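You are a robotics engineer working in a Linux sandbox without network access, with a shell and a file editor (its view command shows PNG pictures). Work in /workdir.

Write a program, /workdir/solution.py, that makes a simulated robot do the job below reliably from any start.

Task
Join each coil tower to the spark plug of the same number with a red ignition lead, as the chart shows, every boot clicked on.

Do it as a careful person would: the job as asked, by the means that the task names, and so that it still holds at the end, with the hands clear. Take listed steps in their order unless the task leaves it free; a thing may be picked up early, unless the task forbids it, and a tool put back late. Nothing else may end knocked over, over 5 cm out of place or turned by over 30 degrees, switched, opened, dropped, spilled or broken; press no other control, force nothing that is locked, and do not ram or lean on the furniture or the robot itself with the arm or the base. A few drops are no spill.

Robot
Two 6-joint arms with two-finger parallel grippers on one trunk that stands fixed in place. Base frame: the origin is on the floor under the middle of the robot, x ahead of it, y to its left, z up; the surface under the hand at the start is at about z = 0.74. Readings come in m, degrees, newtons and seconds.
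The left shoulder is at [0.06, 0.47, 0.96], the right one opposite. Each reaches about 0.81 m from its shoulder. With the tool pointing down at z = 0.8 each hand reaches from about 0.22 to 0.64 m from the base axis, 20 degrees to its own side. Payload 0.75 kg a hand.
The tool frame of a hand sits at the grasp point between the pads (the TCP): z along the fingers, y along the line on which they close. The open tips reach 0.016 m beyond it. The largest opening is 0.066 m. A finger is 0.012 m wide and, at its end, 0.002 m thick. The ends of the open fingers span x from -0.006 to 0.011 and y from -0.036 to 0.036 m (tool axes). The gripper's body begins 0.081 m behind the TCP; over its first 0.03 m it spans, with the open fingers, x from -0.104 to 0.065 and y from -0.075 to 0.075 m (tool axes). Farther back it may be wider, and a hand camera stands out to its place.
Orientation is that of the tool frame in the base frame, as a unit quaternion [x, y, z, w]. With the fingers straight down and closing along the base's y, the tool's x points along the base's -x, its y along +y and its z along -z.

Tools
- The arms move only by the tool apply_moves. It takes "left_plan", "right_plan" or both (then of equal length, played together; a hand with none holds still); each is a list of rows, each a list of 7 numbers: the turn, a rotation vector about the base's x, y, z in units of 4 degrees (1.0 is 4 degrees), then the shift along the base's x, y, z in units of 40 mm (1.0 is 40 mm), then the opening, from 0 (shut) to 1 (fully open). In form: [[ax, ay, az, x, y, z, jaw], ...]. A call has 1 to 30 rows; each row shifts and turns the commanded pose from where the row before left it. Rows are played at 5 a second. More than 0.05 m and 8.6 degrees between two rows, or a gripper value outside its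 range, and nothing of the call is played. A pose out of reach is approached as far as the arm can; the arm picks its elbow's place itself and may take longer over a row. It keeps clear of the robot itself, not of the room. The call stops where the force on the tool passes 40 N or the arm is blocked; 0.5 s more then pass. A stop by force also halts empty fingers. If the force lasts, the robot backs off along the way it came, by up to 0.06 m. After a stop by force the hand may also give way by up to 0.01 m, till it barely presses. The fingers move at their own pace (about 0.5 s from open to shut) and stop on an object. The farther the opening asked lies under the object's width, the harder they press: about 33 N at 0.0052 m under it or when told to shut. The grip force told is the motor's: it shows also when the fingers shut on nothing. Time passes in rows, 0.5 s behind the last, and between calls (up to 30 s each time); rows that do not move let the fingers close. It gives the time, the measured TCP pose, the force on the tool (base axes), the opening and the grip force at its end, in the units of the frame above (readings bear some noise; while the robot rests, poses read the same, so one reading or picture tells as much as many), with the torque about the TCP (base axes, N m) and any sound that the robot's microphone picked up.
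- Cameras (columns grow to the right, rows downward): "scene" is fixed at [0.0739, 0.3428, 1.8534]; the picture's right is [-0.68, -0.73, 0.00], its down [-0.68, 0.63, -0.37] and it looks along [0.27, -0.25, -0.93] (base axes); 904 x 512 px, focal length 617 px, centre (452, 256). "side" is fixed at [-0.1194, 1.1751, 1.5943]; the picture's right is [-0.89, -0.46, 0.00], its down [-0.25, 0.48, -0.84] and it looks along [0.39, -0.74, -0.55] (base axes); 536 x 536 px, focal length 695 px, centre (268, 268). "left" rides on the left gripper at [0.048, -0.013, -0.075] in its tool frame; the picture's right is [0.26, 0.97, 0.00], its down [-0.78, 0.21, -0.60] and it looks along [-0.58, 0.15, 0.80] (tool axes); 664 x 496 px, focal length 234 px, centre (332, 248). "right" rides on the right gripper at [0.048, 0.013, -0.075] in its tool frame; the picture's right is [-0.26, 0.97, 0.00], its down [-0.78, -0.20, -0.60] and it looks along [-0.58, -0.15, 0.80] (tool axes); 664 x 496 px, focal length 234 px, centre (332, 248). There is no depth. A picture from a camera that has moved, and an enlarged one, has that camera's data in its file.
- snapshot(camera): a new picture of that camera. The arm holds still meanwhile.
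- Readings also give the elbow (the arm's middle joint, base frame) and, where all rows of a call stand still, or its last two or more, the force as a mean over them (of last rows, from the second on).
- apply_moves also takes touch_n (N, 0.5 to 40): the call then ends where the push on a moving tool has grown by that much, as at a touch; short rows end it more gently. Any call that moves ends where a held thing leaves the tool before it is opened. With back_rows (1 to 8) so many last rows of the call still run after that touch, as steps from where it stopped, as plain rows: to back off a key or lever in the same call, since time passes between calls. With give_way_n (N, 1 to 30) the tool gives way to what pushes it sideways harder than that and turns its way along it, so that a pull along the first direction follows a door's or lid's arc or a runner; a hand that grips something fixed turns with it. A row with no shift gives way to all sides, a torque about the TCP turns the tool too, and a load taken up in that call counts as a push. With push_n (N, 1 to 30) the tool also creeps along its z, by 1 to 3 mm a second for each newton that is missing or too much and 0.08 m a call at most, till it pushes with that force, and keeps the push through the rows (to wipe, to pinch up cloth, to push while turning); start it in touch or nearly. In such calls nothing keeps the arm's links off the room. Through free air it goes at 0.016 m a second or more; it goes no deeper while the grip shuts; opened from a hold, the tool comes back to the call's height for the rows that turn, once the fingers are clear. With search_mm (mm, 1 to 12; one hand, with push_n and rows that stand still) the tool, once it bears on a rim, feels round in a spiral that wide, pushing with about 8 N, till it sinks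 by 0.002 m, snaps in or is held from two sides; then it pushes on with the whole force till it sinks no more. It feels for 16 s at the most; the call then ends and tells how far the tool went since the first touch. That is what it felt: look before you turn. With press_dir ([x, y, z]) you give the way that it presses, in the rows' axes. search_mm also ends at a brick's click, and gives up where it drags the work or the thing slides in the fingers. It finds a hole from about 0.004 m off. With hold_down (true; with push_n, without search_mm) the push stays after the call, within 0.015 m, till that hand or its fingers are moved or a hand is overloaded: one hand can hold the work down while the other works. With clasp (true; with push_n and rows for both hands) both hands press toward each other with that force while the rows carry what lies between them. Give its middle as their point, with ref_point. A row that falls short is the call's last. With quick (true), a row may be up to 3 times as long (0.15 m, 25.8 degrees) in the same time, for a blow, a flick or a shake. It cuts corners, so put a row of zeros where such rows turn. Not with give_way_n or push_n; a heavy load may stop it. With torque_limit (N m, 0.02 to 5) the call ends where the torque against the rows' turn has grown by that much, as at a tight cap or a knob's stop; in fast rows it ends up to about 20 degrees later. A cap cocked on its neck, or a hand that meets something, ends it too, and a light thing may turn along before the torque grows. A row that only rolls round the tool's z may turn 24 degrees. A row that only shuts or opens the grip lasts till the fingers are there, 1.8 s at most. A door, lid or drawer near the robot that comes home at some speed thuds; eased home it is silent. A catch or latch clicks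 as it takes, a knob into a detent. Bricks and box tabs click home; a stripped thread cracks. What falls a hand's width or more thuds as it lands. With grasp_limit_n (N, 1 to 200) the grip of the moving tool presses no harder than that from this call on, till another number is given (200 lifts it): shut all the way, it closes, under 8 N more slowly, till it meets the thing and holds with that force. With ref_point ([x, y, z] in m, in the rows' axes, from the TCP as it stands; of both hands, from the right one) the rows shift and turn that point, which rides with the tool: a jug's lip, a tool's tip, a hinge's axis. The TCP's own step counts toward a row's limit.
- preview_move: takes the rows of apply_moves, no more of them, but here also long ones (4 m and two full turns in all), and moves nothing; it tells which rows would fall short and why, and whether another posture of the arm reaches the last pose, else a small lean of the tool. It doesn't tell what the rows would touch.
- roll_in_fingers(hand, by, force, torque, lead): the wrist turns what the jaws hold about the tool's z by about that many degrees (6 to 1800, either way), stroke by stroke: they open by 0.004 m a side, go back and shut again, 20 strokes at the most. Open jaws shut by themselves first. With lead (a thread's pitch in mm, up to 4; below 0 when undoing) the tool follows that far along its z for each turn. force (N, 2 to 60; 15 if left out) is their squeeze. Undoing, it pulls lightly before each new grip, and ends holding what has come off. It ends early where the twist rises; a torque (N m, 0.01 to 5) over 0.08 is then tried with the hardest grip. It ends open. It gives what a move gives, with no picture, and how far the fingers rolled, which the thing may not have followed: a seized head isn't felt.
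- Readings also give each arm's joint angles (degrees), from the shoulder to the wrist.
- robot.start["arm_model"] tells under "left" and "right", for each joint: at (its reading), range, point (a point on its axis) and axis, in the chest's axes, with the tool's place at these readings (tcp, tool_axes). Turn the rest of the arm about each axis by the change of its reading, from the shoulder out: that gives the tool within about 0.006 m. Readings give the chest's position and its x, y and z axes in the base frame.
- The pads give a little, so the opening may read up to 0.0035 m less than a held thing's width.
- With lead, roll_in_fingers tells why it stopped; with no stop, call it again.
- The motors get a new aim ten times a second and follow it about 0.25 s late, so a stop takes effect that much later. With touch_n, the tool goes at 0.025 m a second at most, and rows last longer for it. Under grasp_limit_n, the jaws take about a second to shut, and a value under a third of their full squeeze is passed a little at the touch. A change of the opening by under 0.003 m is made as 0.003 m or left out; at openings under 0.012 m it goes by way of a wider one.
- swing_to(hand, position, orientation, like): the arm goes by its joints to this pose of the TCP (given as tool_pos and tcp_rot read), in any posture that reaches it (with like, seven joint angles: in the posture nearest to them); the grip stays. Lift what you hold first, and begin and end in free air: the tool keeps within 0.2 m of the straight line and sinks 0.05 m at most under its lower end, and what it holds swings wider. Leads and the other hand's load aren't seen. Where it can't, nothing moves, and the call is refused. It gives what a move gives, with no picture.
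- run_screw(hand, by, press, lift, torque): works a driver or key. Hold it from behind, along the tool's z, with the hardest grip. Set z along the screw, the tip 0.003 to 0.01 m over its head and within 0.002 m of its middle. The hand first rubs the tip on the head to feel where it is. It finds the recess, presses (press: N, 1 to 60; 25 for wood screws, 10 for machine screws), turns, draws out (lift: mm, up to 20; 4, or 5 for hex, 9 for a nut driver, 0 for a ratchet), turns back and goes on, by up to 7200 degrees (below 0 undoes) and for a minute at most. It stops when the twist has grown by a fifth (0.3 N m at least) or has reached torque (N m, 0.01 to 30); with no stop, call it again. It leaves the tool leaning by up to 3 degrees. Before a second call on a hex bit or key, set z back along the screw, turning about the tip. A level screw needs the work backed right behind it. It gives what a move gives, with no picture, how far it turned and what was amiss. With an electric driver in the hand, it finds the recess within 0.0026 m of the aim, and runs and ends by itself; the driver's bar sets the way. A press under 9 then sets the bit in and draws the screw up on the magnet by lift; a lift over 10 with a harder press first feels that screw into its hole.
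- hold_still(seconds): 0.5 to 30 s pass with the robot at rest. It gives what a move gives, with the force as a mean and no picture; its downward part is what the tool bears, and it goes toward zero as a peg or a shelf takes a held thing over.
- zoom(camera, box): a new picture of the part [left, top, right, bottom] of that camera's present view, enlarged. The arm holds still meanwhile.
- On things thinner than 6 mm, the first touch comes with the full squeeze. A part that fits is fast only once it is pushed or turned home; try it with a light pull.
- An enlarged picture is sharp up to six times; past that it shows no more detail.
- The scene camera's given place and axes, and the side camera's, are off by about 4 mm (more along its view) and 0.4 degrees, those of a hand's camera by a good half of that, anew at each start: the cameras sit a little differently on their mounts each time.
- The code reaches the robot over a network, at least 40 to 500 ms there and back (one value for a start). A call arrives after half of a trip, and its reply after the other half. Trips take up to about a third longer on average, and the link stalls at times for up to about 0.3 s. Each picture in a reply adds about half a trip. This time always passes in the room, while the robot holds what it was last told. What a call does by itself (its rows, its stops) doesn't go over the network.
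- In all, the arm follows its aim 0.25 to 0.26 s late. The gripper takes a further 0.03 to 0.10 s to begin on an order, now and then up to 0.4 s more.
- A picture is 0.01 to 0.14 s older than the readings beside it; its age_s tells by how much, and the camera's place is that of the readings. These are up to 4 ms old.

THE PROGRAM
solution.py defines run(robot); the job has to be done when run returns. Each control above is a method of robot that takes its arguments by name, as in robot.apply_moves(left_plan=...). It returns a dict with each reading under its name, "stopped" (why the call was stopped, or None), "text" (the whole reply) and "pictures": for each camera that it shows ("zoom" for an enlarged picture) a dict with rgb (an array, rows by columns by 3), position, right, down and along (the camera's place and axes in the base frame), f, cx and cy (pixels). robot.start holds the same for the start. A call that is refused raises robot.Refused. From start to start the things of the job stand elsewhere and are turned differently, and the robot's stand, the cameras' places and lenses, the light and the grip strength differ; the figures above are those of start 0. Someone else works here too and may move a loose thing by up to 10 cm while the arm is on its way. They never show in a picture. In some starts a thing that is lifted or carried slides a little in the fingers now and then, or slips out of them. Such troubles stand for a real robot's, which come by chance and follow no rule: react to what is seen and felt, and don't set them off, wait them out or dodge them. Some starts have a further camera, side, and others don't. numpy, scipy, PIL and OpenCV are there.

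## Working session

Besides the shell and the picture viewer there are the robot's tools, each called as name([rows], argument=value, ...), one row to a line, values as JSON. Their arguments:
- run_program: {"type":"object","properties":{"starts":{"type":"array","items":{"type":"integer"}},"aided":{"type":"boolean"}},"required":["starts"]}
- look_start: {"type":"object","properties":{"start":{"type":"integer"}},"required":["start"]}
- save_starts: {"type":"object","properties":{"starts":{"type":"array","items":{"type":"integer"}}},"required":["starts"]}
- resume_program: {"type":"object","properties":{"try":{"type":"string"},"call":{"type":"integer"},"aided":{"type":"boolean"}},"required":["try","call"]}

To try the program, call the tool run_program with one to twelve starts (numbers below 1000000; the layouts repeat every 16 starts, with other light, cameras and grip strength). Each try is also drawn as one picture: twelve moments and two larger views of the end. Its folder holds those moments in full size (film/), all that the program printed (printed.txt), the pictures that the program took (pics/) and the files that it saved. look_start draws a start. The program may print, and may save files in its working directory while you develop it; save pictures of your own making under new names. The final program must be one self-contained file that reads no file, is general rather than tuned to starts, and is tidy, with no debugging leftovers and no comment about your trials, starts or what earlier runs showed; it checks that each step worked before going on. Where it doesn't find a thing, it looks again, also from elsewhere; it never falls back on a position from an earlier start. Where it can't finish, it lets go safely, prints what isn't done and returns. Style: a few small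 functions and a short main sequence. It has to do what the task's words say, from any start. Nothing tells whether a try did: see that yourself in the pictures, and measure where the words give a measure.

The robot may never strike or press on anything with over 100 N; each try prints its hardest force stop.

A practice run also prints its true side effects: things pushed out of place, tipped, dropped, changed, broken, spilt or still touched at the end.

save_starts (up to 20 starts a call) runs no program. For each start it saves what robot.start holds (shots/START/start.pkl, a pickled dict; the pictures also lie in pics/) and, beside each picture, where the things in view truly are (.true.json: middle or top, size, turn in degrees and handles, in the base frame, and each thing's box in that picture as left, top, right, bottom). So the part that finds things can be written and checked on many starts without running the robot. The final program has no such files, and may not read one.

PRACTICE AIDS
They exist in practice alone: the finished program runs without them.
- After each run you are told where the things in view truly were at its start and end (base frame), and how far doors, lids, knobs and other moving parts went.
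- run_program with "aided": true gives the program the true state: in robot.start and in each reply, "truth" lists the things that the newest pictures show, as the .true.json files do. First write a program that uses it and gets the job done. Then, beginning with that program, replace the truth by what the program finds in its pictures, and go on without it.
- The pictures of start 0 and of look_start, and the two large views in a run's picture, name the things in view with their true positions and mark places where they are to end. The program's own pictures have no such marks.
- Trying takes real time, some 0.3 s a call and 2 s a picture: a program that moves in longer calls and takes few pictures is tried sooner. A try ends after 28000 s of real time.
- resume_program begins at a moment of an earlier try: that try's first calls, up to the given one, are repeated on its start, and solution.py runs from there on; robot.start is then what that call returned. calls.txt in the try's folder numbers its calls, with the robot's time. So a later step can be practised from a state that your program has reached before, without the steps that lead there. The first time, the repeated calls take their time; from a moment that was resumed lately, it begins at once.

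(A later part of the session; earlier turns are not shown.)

```bash
cd /workdir; wc -l src/*; cat src/00_head* src/30_hand* src/40_rig*
```

```text
   15 src/00_head.py
  226 src/10_vision.py
   79 src/20_models.py
  201 src/30_hand.py
  144 src/40_rig.py
  140 src/50_overview.py
  171 src/60_plan.py
  212 src/70_steps.py
  139 src/90_main.py
 1327 total
"""Joins each coil tower to the spark plug of the same number with an ignition lead."""
from collections import namedtuple
from contextlib import suppress
from itertools import permutations, product

import cv2
import numpy as np
from numpy.linalg import inv, norm
from scipy.optimize import linear_sum_assignment
from scipy.spatial.transform import Rotation

MM = 0.001
EDGE_NOISE = 2.0




# ---------------------------------------------------------------- hands

DOWN = frame(axes=np.diag([-1.0, 1, -1]))
FULL_OPENING, WRIST, LINK, REACH = 0.066, 0.2, 0.303, 0.57
JOINT_STIFFNESS, MOST_BEND = np.array([78, 210, 1, 235, 60, 100, 10]), np.radians(6.7)  # N m a radian
OFFSET_DOUBT = np.diag(np.r_[np.radians([2] * 7), [3 * MM] * 3] ** 2)
SIGHT_DOUBT = np.diag(np.r_[[1.5 * MM] * 3, np.radians([0.4] * 3)] ** 2)


class Trouble(Exception):
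    """A step did not work."""


def tool_pose(position, yaw=0.0, pitch=0.0, roll=0.0):
    """The fingers point down, then forward by pitch, then to the left by roll."""
    return frame(position, heading(yaw, pitch, roll)) @ DOWN


def raised(pose, height):
    return frame([0, 0, height]) @ pose


def ahead(pose, distance):
    return pose @ frame([distance, 0, 0])


def fixed_cameras(robot):
    return [camera for camera in ("scene", "side") if camera in robot.start["pictures"]]


def snapshot(robot, camera):
    return Picture(robot.snapshot(camera=camera)["pictures"][camera])


def enlarged(robot, camera, lens, pixel, zoom):
    half = lens.size / zoom / 2
    centre = np.clip(pixel, half, lens.size - half)
    box = [int(value) for value in np.r_[centre - half, centre + half]]
    return Picture(robot.zoom(camera=camera, box=box)["pictures"]["zoom"])


class Hand:
    """One hand. Its readings lie off the truth by offsets of the joints, which are learnt from views of the rig."""

    def __init__(self, robot, name):
        self.robot, self.name, self.reply, self.snapped = robot, name, robot.start, False
        self.side = 1 if name == "left" else -1
        self.shoulder = np.array([0.06, 0.47 * self.side, 0.96])
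        self.jaw, self.lead, self.trim = min(1.0, self.opening / FULL_OPENING), np.zeros(6), np.zeros(6)
        self.offsets, self.doubt = np.zeros(10), OFFSET_DOUBT
        self.model = robot.start["arm_model"][name]
        self.lens = Picture(robot.start["pictures"][name])
        self.mount = self.find_mount()

    def reading(self, key):
        return np.array(self.reply[f"{self.name}_{key}"])

    @property
    def read_pose(self):
        return frame(self.reading("tool_pos"), Rotation.from_quat(self.reading("tcp_rot")).as_matrix())

    @property
    def slopes(self):
        """How the tool shifts and turns with each joint's offset, and with a shift of the whole arm."""
        return np.c_[self.links()[1].T, np.eye(6, 3)]

    @property
    def bias(self):
        return self.slopes @ self.offsets + self.trim

    @property
    def pose(self):
        return moved(self.read_pose, self.bias)

    @property
    def opening(self):
        return float(self.reading("gripper_width"))

    def stretch(self, pose):
        """The distance from the shoulder to the wrist with the tool at a pose."""
        return norm(place(pose, [0, 0, -WRIST]) - self.shoulder)

    def wrist_bend(self, pose):
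        """How far the tool points down from the line of the forearm. Near 0 the wrist spins round."""
        way = place(pose, [0, 0, -WRIST]) - self.shoulder
        out = unit(way * [1, 1, 0])
        forearm = np.arctan2(-way[2], way @ out) + np.arccos(min(1, norm(way) / (2 * LINK)))
        return np.degrees(np.arctan2(-pose[2, 2], pose[:3, 2] @ out) - forearm)

    def twist(self, pose):
        """The tool's yaw from the arm's own bearing: about what the last joint has to turn."""
        return (yaw_of(pose[:3, 1]) - yaw_of(pose[:3, 3] - self.shoulder) + 90) % 360 - 180

    def unwound_yaw(self, pose):
        return yaw_of(pose[:3, 3] - self.shoulder) + self.twist(pose)

    def links(self, bend=0):
        """The tool's pose with the joints bent from their readings, and how it moves for a turn of each."""
        pose, axes, points = np.eye(4), [], []
        angles = np.radians(self.reading("joint angles") - self.model["at"]) + bend
        for axis, point, angle in zip(np.array(self.model["axis"]), np.array(self.model["point"]), angles):
            axes.append(pose[:3, :3] @ axis)
            points.append(place(pose, point))
            pose = pose @ frame(point, turn(axis * angle)) @ frame(-point)
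        pose = pose @ frame(self.model["tcp"])
        return pose, np.c_[np.cross(axes, pose[:3, 3] - points), axes]

    def find_mount(self):
        """The camera's true pose in the tool's frame, from where it sees the fingers."""
        fingers = finger_shapes(self.opening)
        tool, _ = search(fingers, pose_grid(self.pose, 6 * MM * np.eye(3), MM), self.lens, blur=3)
        fit = refine(fingers, tool, [(self.lens, None)], [3 * MM] * 3 + [0.4] * 3, self.pose, (5, 4, 3, 3))
        return inv(fit.pose) @ self.lens.pose

    def look(self, point, zoom):
        """An enlarged picture round a point, and the pixels in it that the fingers hide."""
        self.lens.pose = self.pose @ self.mount
        picture = enlarged(self.robot, self.name, self.lens, self.lens.pixels(point), zoom)
        picture.pose = self.lens.pose
        return picture, cover(finger_shapes(self.opening), self.pose, picture, int(picture.f / 90))

    def error(self, seen, true):
        """How far the hand is from where it is thought to be, if a thing is seen off its true pose."""
        return gap(self.pose, true @ inv(seen) @ self.pose)

    def learn(self, error):
        gain = self.doubt @ self.slopes.T @ inv(self.slopes @ self.doubt @ self.slopes.T + SIGHT_DOUBT)
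        self.offsets, self.doubt = self.offsets + gain @ error, self.doubt - gain @ self.slopes @ self.doubt

    def order(self, control, **arguments):
        try:
            self.reply = control(**arguments)
        except self.robot.Refused as refusal:
            raise Trouble(refusal) from refusal
        self.snapped |= "snap" in str(self.reply.get("heard"))
        if self.reply["stopped"]:
            self.lead = np.zeros(6)
            raise Trouble(self.reply["stopped"])

    def play(self, steps, **options):
        """Plays steps of shift (m) and turn (radians)."""
        rows = [[*np.degrees(step[3:]) / 4, *step[:3] / 0.04, self.jaw] for step in steps]
        self.order(self.robot.apply_moves, **{f"{self.name}_plan": np.array(rows).tolist()}, **options)

    def move(self, goal, pace=0.03):
        """Goes straight to a pose, by no more than pace metres a row."""
        target = moved(goal, -self.bias)
        way = gap(self.read_pose, target)
        spin = np.radians(self.unwound_yaw(goal) - self.unwound_yaw(self.pose))
        count = int(np.ceil(max(norm(way[:3]) / pace, norm(way[3:]) / min(4 * pace, 0.14), 0.5)))
        if abs(spin) > 2 or count > 30:
            self.move(moved(self.pose, np.r_[way[:3], [0, 0, spin] if abs(spin) > 2 else way[3:]] / 2), pace)
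            return self.move(goal, pace)
        self.play([way / count] * count)
        if norm(gap(self.read_pose, target) * np.repeat([1, WRIST], 3)) > 0.05:
            raise Trouble(f"the {self.name} hand falls short")

    def grip(self, opening):
        self.jaw = min(1.0, opening / FULL_OPENING)
        self.play([np.zeros(6)])

    def exert(self, force, shift=(0, 0, 0)):
        """Sets the command as far ahead of a tool that is held up as the soft joints need for a force."""
        pose, levers = self.links()
        lead = gap(pose, self.links(np.clip(levers[:, :3] @ force / JOINT_STIFFNESS, -MOST_BEND, MOST_BEND))[0])
        way, self.lead = lead - self.lead + np.r_[shift, 0, 0, 0], lead
        count = 2 + int(norm(way[:3]) / 0.015)
        self.play([way / count] * count)

    def touch_down(self, pose):
        """Sinks to a pose; where that is on the table, it feels its way over the last stretch."""
        self.move(raised(pose, 0.022), 0.01)
        self.move(raised(pose, 0.008), 0.005)
        if pose[2, 3] > TABLE + 0.03:
            return self.move(raised(pose, -0.003), 0.004)
        with suppress(Trouble):
            self.play([np.zeros(6)] * 8, push_n=2, press_dir=[0, 0, -1])

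    def rise(self, height):
        if self.pose[2, 3] < height - 0.01:
            self.move(raised(self.pose, height - self.pose[2, 3]), 0.02)

    def come_over(self, pose):
        """Goes to a place over a pose, by a way that keeps clear of the rig and the shoulder."""
        self.rise(0.92)
        if (self.pose[0, 3] < 0.2) != (pose[0, 3] < 0.2) and max(abs(self.pose[1, 3]), abs(pose[1, 3])) > 0.3:
            self.move(tool_pose([0.3, 0.25 * self.side, 0.97], 0, 15), 0.04)
        self.move(raised(pose, max(0, 0.92 - pose[2, 3])), 0.04)

    def park(self):
        """Goes out of the way of the other hand and of the scene camera, and turns a flipped forearm back."""
        rest = tool_pose([0.06, 0.2 * self.side, 1.0], 0, 10)
        if abs(self.reading("joint angles")[4]) > 100:
            with suppress(Trouble):
                self.rise(0.98)
            self.order(self.robot.swing_to, hand=self.name, position=rest[:3, 3].tolist(), like=self.model["at"],
                       orientation=Rotation.from_matrix(rest[:3, :3]).as_quat().tolist())
        if norm(gap(self.pose, rest)[:3]) > 0.04:
            self.come_over(rest)


# ---------------------------------------------------------------- the rig

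PAD = np.array([3, 0, 8]) * MM
PITCH, FAR_PITCH, MOST_LEAN = 22, 30, 28


def grasp_pose(spot, pitch=PITCH, roll=0):
    """The tool's pose that has a spot on a boot or lead between the finger tips."""
    return spot @ tool_pose((0, 0, 0), 0, pitch, roll) @ frame(-PAD)


def usual_hold(kind, pitch=PITCH):
    """A boot's pose in the tool's frame."""
    return inv(grasp_pose(frame([-kind.hold, 0, 0]), pitch))


def leaning(boot, lean, held):
    """The tool's pose that has a held boot at a pose, rolled about the boot's axis."""
    return boot @ frame(axes=heading(0, 0, lean)) @ inv(held)


class Post:
    """A tower or plug: its pose at the tip, the hands that reach it, and how much its number looks like each digit."""

    def __init__(self, kind, y, rig, hands):
        self.kind, self.y, self.pose = kind, y, rig @ frame([0, y * MM, 0])
        self.seated = ahead(self.pose, kind.seat)
        near, far = sorted(hands, key=self.distance)
        self.hands = [near, far] if self.lean(far, usual_hold(kind, FAR_PITCH)) <= MOST_LEAN else [near]
        self.ratings = self.number = None
        self.booted = self.clicked = False

    def __str__(self):
        return f"{self.kind.name} {self.number or '?'}"

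    def distance(self, hand):
        return norm(hand.shoulder - self.pose[:3, 3])

    def depth(self, boot):
        return place(inv(self.pose), boot[:3, 3])[0]

    def lean(self, hand, held):
        """How far a hand has to lean to press a held boot home."""
        home = ahead(self.pose, self.kind.seat + 0.005)
        return next((lean for lean in range(0, 40, 2)
                     if hand.stretch(leaning(home, -hand.side * lean, held)) < REACH + lean * 0.4 * MM), 40)

    def tool_for(self, hand, held, depth):
        """The tool's pose that has a held boot so deep on the post."""
        return leaning(ahead(self.pose, depth), -hand.side * self.lean(hand, held), held)


class Rig:
    """The coil and the plugs on their stand."""

    def __init__(self):
        self.pose, self.posts, self.resting = None, [], {}

    def find(self, robot, hands):
        shape, middle = rig_shape({}), frame([0.5, 0, TABLE + POST_HEIGHT])
        poses = pose_grid(middle, [[0.14, 0, 0], [0, 0.2, 0]], 5 * MM, range(-16, 17, 2))
        for camera in fixed_cameras(robot):
            picture = snapshot(robot, camera)
            pose, score = search(shape, poses, picture, blur=2.5, count=150)
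            if score > 0.5:
                self.pose = refine(shape, pose, [(picture, None)], [0.02, 0.02, MM, 0.2, 0.2, 5], None, (4, 3, 2, 2)).pose
                self.posts = [Post(kind, y, self.pose, hands) for kind in KINDS for y in kind.posts]
                return
        raise Trouble("the rig is not to be seen")

    def local(self, pose):
        return place(inv(self.pose), pose[:3, 3])

    def shape(self):
        """The rig with the digits that have been read and the boots that are on."""
        boots = [Part(turned([(-50, 14), (post.kind.seat / MM, 11)], post.y), None, "boots") for post in self.posts if post.booted]
        return rig_shape({post.y: post.number for post in self.posts if post.number}) + boots

    def sight(self, hand, spot, view, wide=False):
        """Learns a hand's offsets from a look at a spot of the rig. A wide look is also tried one post to each side."""
        for shift in ((0, 0, 0), (-0.015, 0.01, 0.01), (-0.01, -0.01, 0.02)):
            hand.move(frame(shift) @ view, 0.02)
            picture, hidden = hand.look(spot[:3, 3], 1.2 if wide else 2)
            pose, _ = search(self.shape(), swings(picture, 12 if wide else 4.5) @ self.pose, picture, hidden, picture.f / 100)
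            fits = []
            for slip in (0, -0.042, 0.042) if wide else (0,):
                start = (fits[0].pose if fits else pose) @ frame([0, slip, 0])
                fits.append(refine(self.shape(), start, [(picture, hidden)], [0.02] * 3 + [5] * 3, None, (16, 12, 8, 5, 3, 3)))
            fit = max(fits, key=lambda fit: fit.share)
            note("sight", spot, fit, picture, hidden, self, hand)  # DEV
            if fit.share > 0.55:
                hand.learn(hand.error(fit.pose, self.pose))
                return pose_grid(fit.pose, 1.5 * MM * fit.pose[:3, 1:3].T, 0.5 * MM), picture, hidden
        raise Trouble(f"the {hand.name} hand does not make out the rig")

    def tour(self, hand):
        """Has a hand look at the whole rig, then at each post that it can reach as its boot will."""
        hand.jaw, hand.offsets, hand.doubt = 1.0, np.zeros(10), OFFSET_DOUBT
        middle = self.pose @ frame([0.03, 0.1 * hand.side, 0])
        view = tool_pose(middle[:3, 3] + [-0.13, 0, 0.14], 0, 15)
        hand.come_over(view)
        self.sight(hand, middle, view, wide=True)
        for post in sorted((post for post in self.posts if hand in post.hands), key=lambda post: post.distance(hand)):
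            held = usual_hold(post.kind, PITCH if hand is post.hands[0] else FAR_PITCH)
            with suppress(Trouble):
                seen = self.sight(hand, post.pose @ frame([0.02, 0, 0.01]), raised(post.tool_for(hand, held, -0.04), 0.012))
                post.ratings = post.ratings + [search([digit_shape(post.kind, post.y, number)], *seen)[1] for number in DIGITS]
                note("digits", post)  # DEV
        hand.park()

    def read(self, hands):
        """Reads the numbers of all posts."""
        for post in self.posts:
            post.ratings = np.zeros(len(DIGITS))
        for hand in hands:
            self.tour(hand)
        if any(post.ratings.max() < 0.5 for post in self.posts):
            raise Trouble("a number is not to be made out")
        for kind in KINDS:
            posts = [post for post in self.posts if post.kind is kind]
            numbers = max(permutations(DIGITS), key=lambda order: sum(post.ratings[n - 1] for post, n in zip(posts, order)))
            for post, number in zip(posts, numbers):
                post.number = number

    def check(self, robot, hands):
        """Books a click that has been heard, and strikes off the boots in whose place the scene camera sees the table."""
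        for hand in hands:
            for post in self.posts:
                post.clicked |= post.booted and hand.snapped
            hand.snapped = False
        picture = snapshot(robot, "scene")
        neutral = colour_layers(picture)[..., NEUTRAL_SHARE].copy()
        for post in self.posts:
            points = place(post.pose, np.array([[(x, 0, 0) for x in (-14, -11, -8)]]) * MM)
            note("check", post, sample(neutral, picture.pixels(points)).mean())  # DEV
            if sample(neutral, picture.pixels(points)).mean() < 0.3:
                post.booted = post.clicked = False

    def open_pairs(self):
        """The towers and plugs of like number that are not yet joined."""
        pairs = [{post.kind.name: post for post in self.posts if post.number == number} for number in DIGITS]
        return [pair for pair in pairs if not all(post.booted for post in pair.values())]
```

```bash
cd /workdir; cat src/60_plan*
```

```text
# ---------------------------------------------------------------- planning

def filled(*spans):
    return np.array(list(product(*[np.linspace(low, high, 2 + int((high - low) / 12)) for low, high in spans]))) * MM


FINGERS = [filled((-2 - up / 3, 8 + up / 5), (-17 - 0.42 * up, 17 + 0.42 * up), (14 - up, 14 - up)) for up in range(0, 61, 12)]
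GRIPPER = np.concatenate(FINGERS + [filled((-22, 25), (-42, 42), (-68, -46)), filled((-22, 22), (-75, 75), (-100, -68)),
                                    filled((-104, -55), (-23, 23), (-150, -98)), filled((35, 65), (-25, 25), (-95, -70))])
RIG_BOXES = [[(24, 110), (-205, 205), (-60, -41)], [(84, 500), (-205, 205), (-60, 72)], [(52, 84), (-195, -10), (-60, 46)],
             [(28, 84), (20, 190), (-60, 51)], [(-2, 52), (-176, 171), (-60, 6)]]
STAND = np.array([0.18, 0, 0.835])
TRAILING_DISTANCE = 0.19
DICE = np.random.default_rng(0)

# An errand is to seat a boot on its post or, with a wish, to lay it near that place.
Errand = namedtuple("Errand", "boot post wish cost", defaults=[None, 0])
# held is the boot's pose in the tool's frame; back is how far behind the boot's end its lead is taken.
Grasp = namedtuple("Grasp", "hand errand tool held back seats")


def chance(idle):
    """Noise on a cost, so that other ways get their turn after some steps without progress."""
    return DICE.normal(0, 0.1 * np.clip(idle - 1, 0, 4))


def hover_pose(tool):
    return frame([0, 0, 0.055] + 0.015 * unit(tool[:3, 0] * [1, 1, 0])) @ tool


def fits(hand, rig, tool, margin):
    """Whether a hand can take a pose and keep clear of the rig, its boots and the robot's stand."""
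    if not (0.22 < hand.stretch(tool) < REACH + 0.01 - margin and abs(hand.twist(tool)) < 150 and hand.wrist_bend(tool) > 7):
        return False
    boxes = np.array(RIG_BOXES + [[(-35, 30), (post.y - 10, post.y + 10), (-60, 10)] for post in rig.posts if post.booted]) * MM
    points = place(tool, GRIPPER)
    local = place(inv(rig.pose), points)
    apart = np.maximum(boxes[:, None, :, 0] - local, local - boxes[:, None, :, 1]).clip(0)
    return min(norm(apart, axis=-1).min(), (points - STAND)[:, ::2].max(1).min()) > margin


def trailing_yaw(way):
    """How far a boot is turned ahead on a way to the left, so that its lead trails and stays on the table."""
    return 40 * np.clip(way / 0.2, -1, 1)


def flat(pose):
    return np.r_[pose[:2, 3], np.radians(yaw_of(pose[:3, 0]))]


def boot_spots(view, boot):
    """Yields (cost, spot, distance from the mouth) for places on a boot where the fingers might close."""
    for cost, hold in ((0, boot.kind.hold), (0.3, boot.kind.hold + 0.01)):
        spot = ahead(boot.pose, -hold)
        beside = view.at(view.layers, laid(lattice((-8, 0, 8), (-20, -17, -14, 14, 17, 20)), flat(spot)[None]))
        across = view.at(view.layers, laid(lattice(range(-10, 11, 4), [0]), flat(spot)[None]))
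        yield cost + 2 * (1 - beside[..., GREEN_SHARE].mean()) + 2 * across[..., RED_SHARE].mean(), spot, hold


def lead_spots(view, boot):
    """The same for places on the boot's lead."""
    *_, (paths, _) = view.follow(boot, 0.26)
    for index in range(6, 36, 3):
        (x, y, _), way = paths[0, index], paths[0, index - 2, :2] - paths[0, index + 2, :2]
        spot = frame([x, y, TABLE + 0.009], heading(yaw_of(way)))
        beside = view.at(view.layers, laid(lattice((-8, 0, 8), (-24, -19, -14, -9, 9, 14, 19, 24)), flat(spot)[None]))
        doubt = view.at(view.toll, paths[:1, :index + 3, :2]).mean()
        yield 2 + 4 * index * STEP + 8 * (1 - beside[..., GREEN_SHARE].mean()) + 4 * doubt, spot, boot.kind.length + index * STEP


def grasps(hands, errand, spots, idle):
    """Yields (cost, grasp) for the ways to take a boot at some spots. Those that can seat it come cheaper."""
    for (cost, spot, hold), hand, flip, pitch, roll in product(
            spots, hands, (0, 180), (PITCH, FAR_PITCH, 10, 0, -15), (0, -10, 10, -22, 22, -33, 33)):
        tool = grasp_pose(spot @ frame(axes=heading(flip)), pitch, roll)
        held, back = ahead(inv(grasp_pose(frame(axes=heading(flip)), pitch)), hold), max(0, hold - errand.boot.kind.length)
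        straight = errand.wish is None and hand in errand.post.hands and not back and not flip and pitch >= 10
        lean = errand.post.lean(hand, held) / MOST_LEAN if straight else np.inf
        cost += 0.3 * lean ** 4 if lean <= 1 else 1.1 + 0.4 * min(idle, 2)
        cost += flip / 400 + abs(pitch - (0 if flip else PITCH)) / 60 + abs(roll) / 100 + (roll / 30) ** 2
        yield errand.cost + cost + chance(idle), Grasp(hand, errand, tool, held, back, lean <= 1)


def best_grasp(rig, options):
    """The cheapest grasp that its hand can get at, or None."""
    for cost, grasp in sorted(options, key=lambda option: option[0]):
        if fits(grasp.hand, rig, grasp.tool, 0.006) and fits(grasp.hand, rig, hover_pose(grasp.tool), 0.003):
            note("grasp", cost, grasp)  # DEV
            return grasp
    return None


def choose_place(rig, view, grasp, anchor, idle):
    """The tool's pose for laying a boot where it lies free and a hand that serves its post can take it up.
    anchor is the post that holds the lead's other end, if any."""
    (boot, post, wish, _), giver = grasp.errand, grasp.hand
    kind, old = boot.kind, boot.pose[:2, 3]
    taker = giver if grasp.back or wish is not None or giver in post.hands else post.hands[0]
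    points = np.array(list(product(np.arange(0.27, 0.5, 0.015), np.arange(-0.51, 0.52, 0.015))))
    if grasp.back:
        way = unit(old - points)
        spots = np.c_[points + way * (grasp.back + kind.length), np.arctan2(way[:, 1], way[:, 0])]
        costs = 10 * (grasp.back + kind.length + 0.06 - norm(old - points, axis=1)).clip(0) + 0.5 * np.abs(spots[:, 2])
    else:
        spots = np.c_[np.repeat(points + [kind.hold, 0], 7, 0), np.tile(np.radians(np.arange(-45, 46, 15)), len(points))]
        points = np.repeat(points, 7, 0)
        costs = 0.5 * np.abs(spots[:, 2] - np.radians(trailing_yaw(spots[:, 1] - old[1]))) + 8 * (0.44 - spots[:, 0]).clip(0)
    for width, weight in ((24, 5), (40, 1.5)):
        ground = laid(lattice(np.linspace(-kind.length / MM - 5, 10, 12), np.linspace(-width, width, 13)), spots)
        costs += weight * (1 - view.at(view.layers, ground)[..., GREEN_SHARE].mean(1))
    costs += 0.5 * norm(spots[:, :2] - old, axis=1) if wish is None else 10 * norm(spots[:, :2] - wish[:2], axis=1)
    costs += 20 * (0.08 - view.at(view.table, spots[:, None, :2])[:, 0]).clip(0)
    if anchor:
        costs += 100 * (norm(points - anchor.pose[:2, 3], axis=1) - 0.7 * LEAD_LENGTH).clip(0)
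    fallback = None
    for x, y, yaw in spots[np.argsort(costs + [0.3 * chance(idle) for _ in costs])]:
        pose = frame([x, y, TABLE + kind.radius], heading(np.degrees(yaw)))
        tools = (leaning(pose, lean, grasp.held) for lean in (0, -12, 12, -24, 24))
        tool = next((tool for tool in tools if fits(giver, rig, tool, 0.015)), None)
        if tool is not None and fits(taker, rig, pose @ inv(usual_hold(kind)), 0.025):
            return tool
        fallback = tool if fallback is None else fallback
    if fallback is None:
        raise Trouble("there is no room to lay the boot down")
    return fallback


def effort(boot, post):
    """How hard it is to bring a boot to a post; over 1 where it has to change hands."""
    tool = boot.pose @ inv(usual_hold(boot.kind, FAR_PITCH))
    return min((hand.stretch(tool) > REACH) + post.distance(hand) ** 4 for hand in post.hands)


def choose_lead(rig, view, idle):
    """The next lead and its pair of posts. The pairs are shared out so that few boots have to change hands;
    those that do go early, while the table is free, but no lead is laid over loose boots."""
    pairs = rig.open_pairs()
    leads = view.leads(len(pairs))
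    if not leads:
        raise Trouble("no loose boot is to be seen")
    places = [[rig.local(boot.pose)[1] for boot in lead] for lead in leads]
    efforts = np.array([[sum(effort(boot, pair[boot.kind.name]) for boot in lead) for pair in pairs] for lead in leads])
    options = []
    for row, column in zip(*linear_sum_assignment(efforts * [[1 + 0.1 * abs(np.mean(ys))] for ys in places])):
        span = places[row] + [(post.y + 70 * post.kind.side) * MM for post in pairs[column].values()]
        covered = sum(min(span) < y < max(span) for other, ys in enumerate(places) if other != row for y in ys)
        urgency = efforts[row, column] - 2 * covered - abs(np.mean(places[row])) + 3 * chance(idle)
        options.append((urgency, leads[row], pairs[column]))
    note("leads", options, places)  # DEV
    return max(options, key=lambda option: option[0])[1:]


def first_errands(rig, lead, pair):
    """What may be done next with a loose lead. The boot that has to cross over goes first, unless seating it would
    drag the other under a seated lead: then it is left well to one side of the other's post while that is served.
    A boot that is hard to get at is drawn out by the other."""
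    side = np.sign(sum(rig.local(boot.pose)[1] for boot in lead))
    errands = [Errand(boot, pair[boot.kind.name]) for boot in sorted(lead, key=lambda boot: side * boot.kind.side)]
    if len(errands) == 1:
        return errands
    far, near = errands
    if any(post.booted and side * (post.y - far.post.y) * MM > TRAILING_DISTANCE for post in rig.posts):
        outside = side * (rig.local(far.boot.pose)[1] - near.post.y * MM)
        if outside < -0.07 or (outside > TRAILING_DISTANCE and near.post.hands[0] in far.post.hands):
            errands.reverse()
        elif near.post.hands[0] in far.post.hands:
            errands[0] = far._replace(wish=place(near.post.pose, [-0.05, -0.14 * side, 0]))
    first, other = errands
    return [first, other._replace(wish=other.boot.pose[:3, 3] + [-0.12, 0.04 * side, 0], cost=1.2)]
```

```bash
cd /workdir; cat src/70_steps* src/90_main*
```

```text
# ---------------------------------------------------------------- handling a boot

DRAG_HEIGHT, CARRY_HEIGHT, HANGING_HEIGHT = 0.8, 0.845, 1.33
CLEAR_DEPTH, THREADED = -0.08, 0.0065
LOOSE, LEAD_GRIP, MOST_PULL = 0.03, 0.0003, 20


def red_pixels(picture):
    return cv2.blur(colour_layers(picture)[..., RED_SHARE], (9, 9)) > 0.1


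def find_boot(hand, view, boot):
    """A boot's exact pose, seen from the hand over it, and whether a lead runs over it or close by."""
    shape, half = boot_shape(boot.kind), boot.kind.length / 2
    middle = ahead(boot.pose, -half)
    picture, hidden = hand.look(middle[:3, 3], 1.8)
    leads, found = red_pixels(picture), []
    for height, pitch in product((0, 0.01, 0.02, 0.03, 0.04), (-14, 0, 14)):
        pose = frame(view.at_level(middle[:3, 3], middle[2, 3] + height), middle[:3, :3] @ heading(0, pitch))
        poses = ahead(pose_grid(pose, 0.012 * np.eye(3)[:2], 2 * MM, range(-15, 16, 5)), half)
        found.append(search(shape, poses, picture, hidden | leads, picture.f / 100, 100))
    found.sort(key=lambda option: -option[1])
    fit = max((refine(shape, pose, [(picture, hidden | leads)], [5 * MM] * 4 + [8, 6], None, (8, 5, 3, 3)) for pose, _ in found[:4]),
              key=lambda fit: fit.share)
    crowded = leads[cover([Part(block((-boot.kind.hold / MM - 12, 0), (-20, 20), (0, 40)), None, "room")], fit.pose, picture)].mean() > 0.02
    note("fit", "lying", shape, boot.pose, found[0][1], fit, picture, hidden | leads, crowded)  # DEV
    if fit.share < 0.55 or found[0][1] < 0.35:
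        raise Trouble("the boot is not where it was seen")
    return fit.pose, crowded


def find_held(hand, kind, held):
    """A held boot's exact pose in the tool's frame."""
    shape, guess, pad = boot_shape(kind, hand.opening), hand.pose @ held, place(hand.pose, PAD)
    picture, hidden = hand.look(place(guess, [-kind.length / 2, 0, 0]), 2.5)
    tilted = [frame(pad, turn(guess[:3, 1] * np.radians(angle))) @ frame(-pad) @ guess for angle in range(-18, 19, 3)]
    poses = np.concatenate([pose_grid(pose, [guess[:3, 0] * 0.014, guess[:3, 2] * 0.008], MM) for pose in tilted])
    pose, score = search(shape, poses, picture, hidden, picture.f / 130, 150)
    fit = refine(shape, pose, [(picture, hidden)], [4 * MM, MM, 3 * MM, 0.01, 4, 1.5])
    body = cover(shape[:2], fit.pose, picture) & ~hidden
    note("fit", "held", shape, guess, score, fit, picture, hidden, round((red_pixels(picture) & body).sum() / (1 + body.sum()), 2))  # DEV
    if fit.share < 0.5 or (red_pixels(picture) & body).sum() > 0.3 * body.sum():
        raise Trouble("the boot does not lie right in the fingers")
    return inv(hand.pose) @ fit.pose


def part_leads(hand, tool):
    """Comes down onto a boot with the fingers together and opens them there, to push other leads aside."""
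    hand.grip(0.002)
    for height in (0.04, 0.021):
        hand.move(raised(tool, height), 0.008)
    hand.grip(LOOSE)


def pick(rig, view, grasp):
    hand, boot, tool = grasp.hand, grasp.errand.boot, grasp.tool
    hand.jaw = LOOSE / FULL_OPENING
    hand.come_over(hover_pose(tool))
    hand.move(hover_pose(tool), 0.02)
    if not grasp.back:
        pose, crowded = find_boot(hand, view, boot)
        tool = pose @ inv(boot.pose) @ tool
        if not fits(hand, rig, tool, 0):
            raise Trouble("the boot lies out of the hand's way")
        if crowded:
            part_leads(hand, tool)
    hand.touch_down(tool)
    note("pose", "down", hand, tool)  # DEV
    hand.grip(0)
    hand.rise(DRAG_HEIGHT if grasp.back else CARRY_HEIGHT)
    note("pose", "lifted", hand, tool)  # DEV
    thinnest, thickest = (LEAD_GRIP, 0.009) if grasp.back else (0.008, 2 * boot.kind.radius + 0.002)
    if not thinnest < hand.opening < thickest:
        raise Trouble("the grasp failed")


def drawn_back(rig, pose):
    """A pose brought straight back from among the posts or from beside the rig."""
    return frame(rig.pose[:3, 0] * min(0, CLEAR_DEPTH - rig.local(pose)[0])) @ pose


def haul(hand, route):
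    for pose in route:
        if norm(hand.reading("force")) > MOST_PULL:
            raise Trouble("the lead is caught")
        hand.move(pose, 0.02)


def carry(rig, grasp, goal, anchored):
    """Takes a boot round the rig's corner and along its front, to a place over a goal."""
    hand, goal = grasp.hand, raised(goal, (DRAG_HEIGHT if grasp.back else CARRY_HEIGHT) - goal[2, 3])
    corner = drawn_back(rig, hand.pose)
    way = goal[:3, 3] - corner[:3, 3]
    axes = heading(trailing_yaw(way[1]) - yaw_of((goal @ grasp.held)[:3, 0])) @ goal[:3, :3]
    route = [frame(corner[:3, 3] + share * way, axes) for share in (0.1, 0.7)]
    if anchored or grasp.back or not all(fits(hand, rig, pose, 0) for pose in route):
        route = [corner]
    haul(hand, route + [goal])


def hoist(rig, hand, goal):
    """Lifts a lead by its boot till it hangs free of the others, and lets it down again by a goal."""
    route = [drawn_back(rig, hand.pose)]
    for share, lift in ((0, 0.2), (0, 0.4), (0.05, 0.6), (0.1, 0.8), (0.2, 1), (0.7, 1), (0.8, 0.5), (1, 0.15)):
        y = route[0][1, 3] + share * (goal[1, 3] - route[0][1, 3])
        spot = np.array([0.36, y, CARRY_HEIGHT + lift * (HANGING_HEIGHT - CARRY_HEIGHT)])
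        route.append(tool_pose(spot, lift * yaw_of(spot - hand.shoulder), PITCH + 50 * lift))
    haul(hand, route + [raised(goal, CARRY_HEIGHT - goal[2, 3])])


def release(hand):
    hand.grip(LOOSE)
    hand.move(hand.pose @ frame([0, 0, -0.045]), 0.01)
    hand.jaw = 1.0


def aim(hand, rig, post, held):
    """Brings a boot close before its post and trims the hand's pose by the view past it."""
    hand.move(frame([0, -0.008 * hand.side, 0]) @ post.tool_for(hand, held, -0.025), 0.008)
    picture, hidden = hand.look(place(post.pose, [0, 0, 0.005]), 2.5)
    hidden |= cover(boot_shape(post.kind), hand.pose @ held, picture, 6)
    fit = refine(rig.shape(), rig.pose, [(picture, hidden)], [3 * MM] * 3 + [0.3] * 3)
    note("aim", rig, post, fit, picture, hidden)  # DEV
    if fit.share > 0.35:
        hand.trim = hand.error(fit.pose, rig.pose)


def push_home(hand, post, held):
    """Presses a boot along its post ever harder, till it has clicked, has missed the post or slides in the fingers."""
    axis = post.pose[:3, 0]
    depths = [post.depth(hand.pose @ held)] * 2
    with suppress(Trouble):
        for force in range(2, 46, 2):
            last = hand.snapped
            hand.exert((force - 2 * last) * axis, (depths[-1] - depths[-2]) * axis)
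            note("push", force, hand, post, held)  # DEV
            depths.append(post.depth(hand.pose @ held))
            if last or (force >= 10 and depths[-1] < THREADED) or depths[-1] > post.kind.seat + 0.004:
                break
    post.booted = hand.snapped or post.depth(hand.pose @ held) > THREADED
    with suppress(Trouble):
        hand.exert(0 * axis)
    note("push", 0, hand, post, held)  # DEV


def seat(hand, rig, post, held):
    for _ in range(3):
        hand.trim = np.zeros(6)
        hand.move(post.tool_for(hand, held, -0.07), 0.01)
        held = find_held(hand, post.kind, held)
        aim(hand, rig, post, held)
        for depth in (-0.012, -0.006, 0, 0.005):
            hand.move(post.tool_for(hand, held, depth), 0.004)
        push_home(hand, post, held)
        if post.booted:
            return
    raise Trouble(f"the boot does not go onto {post}")


def take_on_post(hand, tool):
    """Grips a boot that is on its post."""
    hand.jaw = LOOSE / FULL_OPENING
    hand.come_over(tool @ frame([0, 0, -0.045]))
    for height in (0.045, 0.02, 0.008, 0.001):
        hand.move(tool @ frame([0, 0, -height]), 0.01)
    hand.grip(0)


def press_on(post):
    """Takes a boot that has stuck on its post by the tail, where it cannot slide, and presses it home."""
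    hand, held = post.hands[0], ahead(usual_hold(post.kind), post.kind.length - post.kind.hold + 0.003)
    take_on_post(hand, post.tool_for(hand, held, post.kind.seat - 0.007))
    push_home(hand, post, held)
    release(hand)


def pull_off(hand, post, held):
    """Pulls a held boot ever harder, till it has left its post."""
    axis, depths = post.pose[:3, 0], [post.depth(hand.pose @ held)] * 2
    for force in range(4, 38, 3):
        hand.exert(-force * axis, (depths[-1] - depths[-2]) * axis)
        note("push", -force, hand, post, held)  # DEV
        depths.append(post.depth(hand.pose @ held))
        if depths[-1] < 0:
            break
    hand.exert(0 * axis)
    hand.snapped = False
    if depths[-1] > 0 or hand.opening < 0.008:
        release(hand)
        raise Trouble(f"the boot does not come off {post}")
    post.booted = post.clicked = False


def set_down(hand, rig):
    """After a mishap: brings what the hand still holds down to the table, clear of the rig."""
    hand.rise(TABLE + POST_HEIGHT)
    hand.move(drawn_back(rig, hand.pose), 0.015)
    hand.touch_down(raised(hand.pose, TABLE + 0.022 - hand.pose[2, 3]))


def withdraw(hand, rig):
    """Leaves a hand empty and parked, whatever it was doing."""
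    if hand.jaw == 0 and hand.opening > LEAD_GRIP:
        with suppress(Trouble):
            set_down(hand, rig)
    for _ in range(3):
        with suppress(Trouble):
            if hand.jaw == 0:
                release(hand)
            return hand.park()


# ---------------------------------------------------------------- the job

STRAY_COST, RESTING_COST = 20, 6
PATIENCE, MOST_IDLE, MOST_STEPS = 5, 12, 60


def quarters(robot, hands):
    """The scene camera's view in four enlarged parts, each with the pixels that the hands hide."""
    lens = Picture(robot.start["pictures"]["scene"])
    pictures = [enlarged(robot, "scene", lens, lens.size * middle, 2) for middle in product((0.25, 0.75), repeat=2)]
    grippers = [Part(place(hand.pose, GRIPPER), None, "gripper") for hand in hands]
    return [(picture, cover(grippers, np.eye(4), picture, 16)) for picture in pictures]


def peek(hand, rig):
    """A hand's view of the table round its end of the rig."""
    spot = place(rig.pose, [0.06, 0.24 * hand.side, -POST_HEIGHT])
    hand.jaw = 1.0
    hand.come_over(tool_pose(spot + [-0.1, 0, 0.2], 0, 15))
    view = hand.look(spot, 1.5)
    hand.park()
    return view


def survey(robot, hands, rig):
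    """A map of the table. Where boots are missing, the hands fill in what the rig hides."""
    view = Overview(quarters(robot, hands), rig)
    if len(view.boots) < sum(not post.booted for post in rig.posts):
        peeks = [peek(hand, rig) for hand in hands]
        view = Overview(quarters(robot, hands) + peeks, rig)
    note("view", view, robot)  # DEV
    return view


def partner(rig, view, anchor, kind):
    """The loose boot on the lead that hangs from a post, if it shows, and by how much it beats the next best.
    A boot that still rests where it did before this lead was begun is less likely."""
    own, other = ([boot for boot in view.boots if boot.kind is wanted] for wanted in (anchor.kind, kind))
    ends = [Boot(anchor.kind, anchor.seated)] + own
    count = len(rig.open_pairs())
    costs = np.array([view.links(end, other) for end in ends])
    costs[0] += [RESTING_COST * any(norm(gap(boot.pose, old.pose)[:2]) < 0.006 for old in rig.resting.get(count, ())) for boot in other]
    rest, totals = np.minimum(costs[1:], STRAY_COST) - STRAY_COST, []
    for index, cost in enumerate([*costs[0], STRAY_COST * (3 if len(other) >= count else 1)]):
        others = rest[:, np.arange(len(other)) != index]
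        totals.append(cost + others[linear_sum_assignment(others)].sum())
    note("partner", view, ends, other, costs, totals)  # DEV
    best = int(np.argmin(totals))
    return (other[best], np.delete(totals, best).min() - totals[best]) if best < len(other) else (None, 0)


def move_boot(rig, view, grasp, idle, anchor=None):
    """Seats a boot on its post, or lays it where that can be done next."""
    hand, post = grasp.hand, grasp.errand.post
    goal = post.tool_for(hand, grasp.held, -0.07) if grasp.seats else choose_place(rig, view, grasp, anchor, idle)
    note("goal", grasp, post, goal)  # DEV
    pick(rig, view, grasp)
    carry(rig, grasp, goal, anchor)
    if grasp.seats:
        seat(hand, rig, post, grasp.held)
    else:
        hand.touch_down(goal)
    release(hand)


def take_off(rig, view, post):
    """Unplugs a lead whose other boot is not to be had, and lays it beside the rig for a new try."""
    hand, held = post.hands[0], usual_hold(post.kind)
    errand = Errand(Boot(post.kind, post.seated), post, place(rig.pose, [-0.04, 0.44 * hand.side, 0]))
    grasp = Grasp(hand, errand, post.tool_for(hand, held, post.kind.seat), held, 0, False)
    goal = choose_place(rig, view, grasp, None, 0)
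    note("goal", grasp, post, goal)  # DEV
    take_on_post(hand, grasp.tool)
    pull_off(hand, post, held)
    rig.resting.clear()
    hoist(rig, hand, goal)
    hand.touch_down(goal)
    release(hand)


def begin_lead(hands, rig, view, idle):
    """Moves a boot of a loose lead."""
    rig.resting.setdefault(len(rig.open_pairs()), view.boots)
    options = []
    for errand in first_errands(rig, *choose_lead(rig, view, idle)):
        options += grasps(hands, errand, [*boot_spots(view, errand.boot), *lead_spots(view, errand.boot)], idle)
    grasp = best_grasp(rig, options)
    if not grasp:
        raise Trouble("the lead is not to be had")
    move_boot(rig, view, grasp, idle)


def finish_lead(hands, rig, view, anchor, idle):
    """Moves the loose boot of the lead that hangs from a post; it is seated only once it is surely that lead's."""
    post = next(post for post in rig.posts if post.number == anchor.number and post is not anchor)
    boot, margin = partner(rig, view, anchor, post.kind)
    errand = boot and Errand(boot, post, None if margin > (4 if idle < 3 else 1) else boot.pose[:3, 3] + [0, 0.06 * post.kind.side, 0])
    grasp = boot and best_grasp(rig, grasps(hands, errand, boot_spots(view, boot), idle))
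    if grasp and idle < PATIENCE:
        move_boot(rig, view, grasp, idle, anchor)
    else:
        take_off(rig, view, anchor)


def advance(robot, hands, rig, idle):
    """Does the next step of the job; idle counts the steps since a boot last went on or off."""
    stuck = [post for post in rig.posts if post.booted and not post.clicked]
    anchors = [post for pair in rig.open_pairs() for post in pair.values() if post.booted]
    if not rig.posts:
        rig.find(robot, hands)
    elif not rig.posts[0].number:
        rig.read(hands)
    elif stuck:
        press_on(stuck[0])
    elif anchors:
        finish_lead(hands, rig, survey(robot, hands, rig), anchors[0], idle)
    else:
        begin_lead(hands, rig, survey(robot, hands, rig), idle)


def run(robot):
    hands, rig = [Hand(robot, name) for name in ("left", "right")], Rig()
    state, idle = None, 0
    for step in range(MOST_STEPS + 1):
        for hand in hands:
            withdraw(hand, rig)
        rig.check(robot, hands)
        before, state = state, [(post.number, post.booted, post.clicked) for post in rig.posts]
        idle = idle + 1 if state == before else 0
        missing = [str(post) for post in rig.posts if not post.clicked] if rig.posts else ["any post"]
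        if not missing or idle == MOST_IDLE or step == MOST_STEPS:
            break
        try:
            advance(robot, hands, rig, idle)
        except Trouble as trouble:
            print(trouble)
    print("Not done: no boot is clicked onto " + ", ".join(missing) if missing else "All four leads are clicked on.")
```

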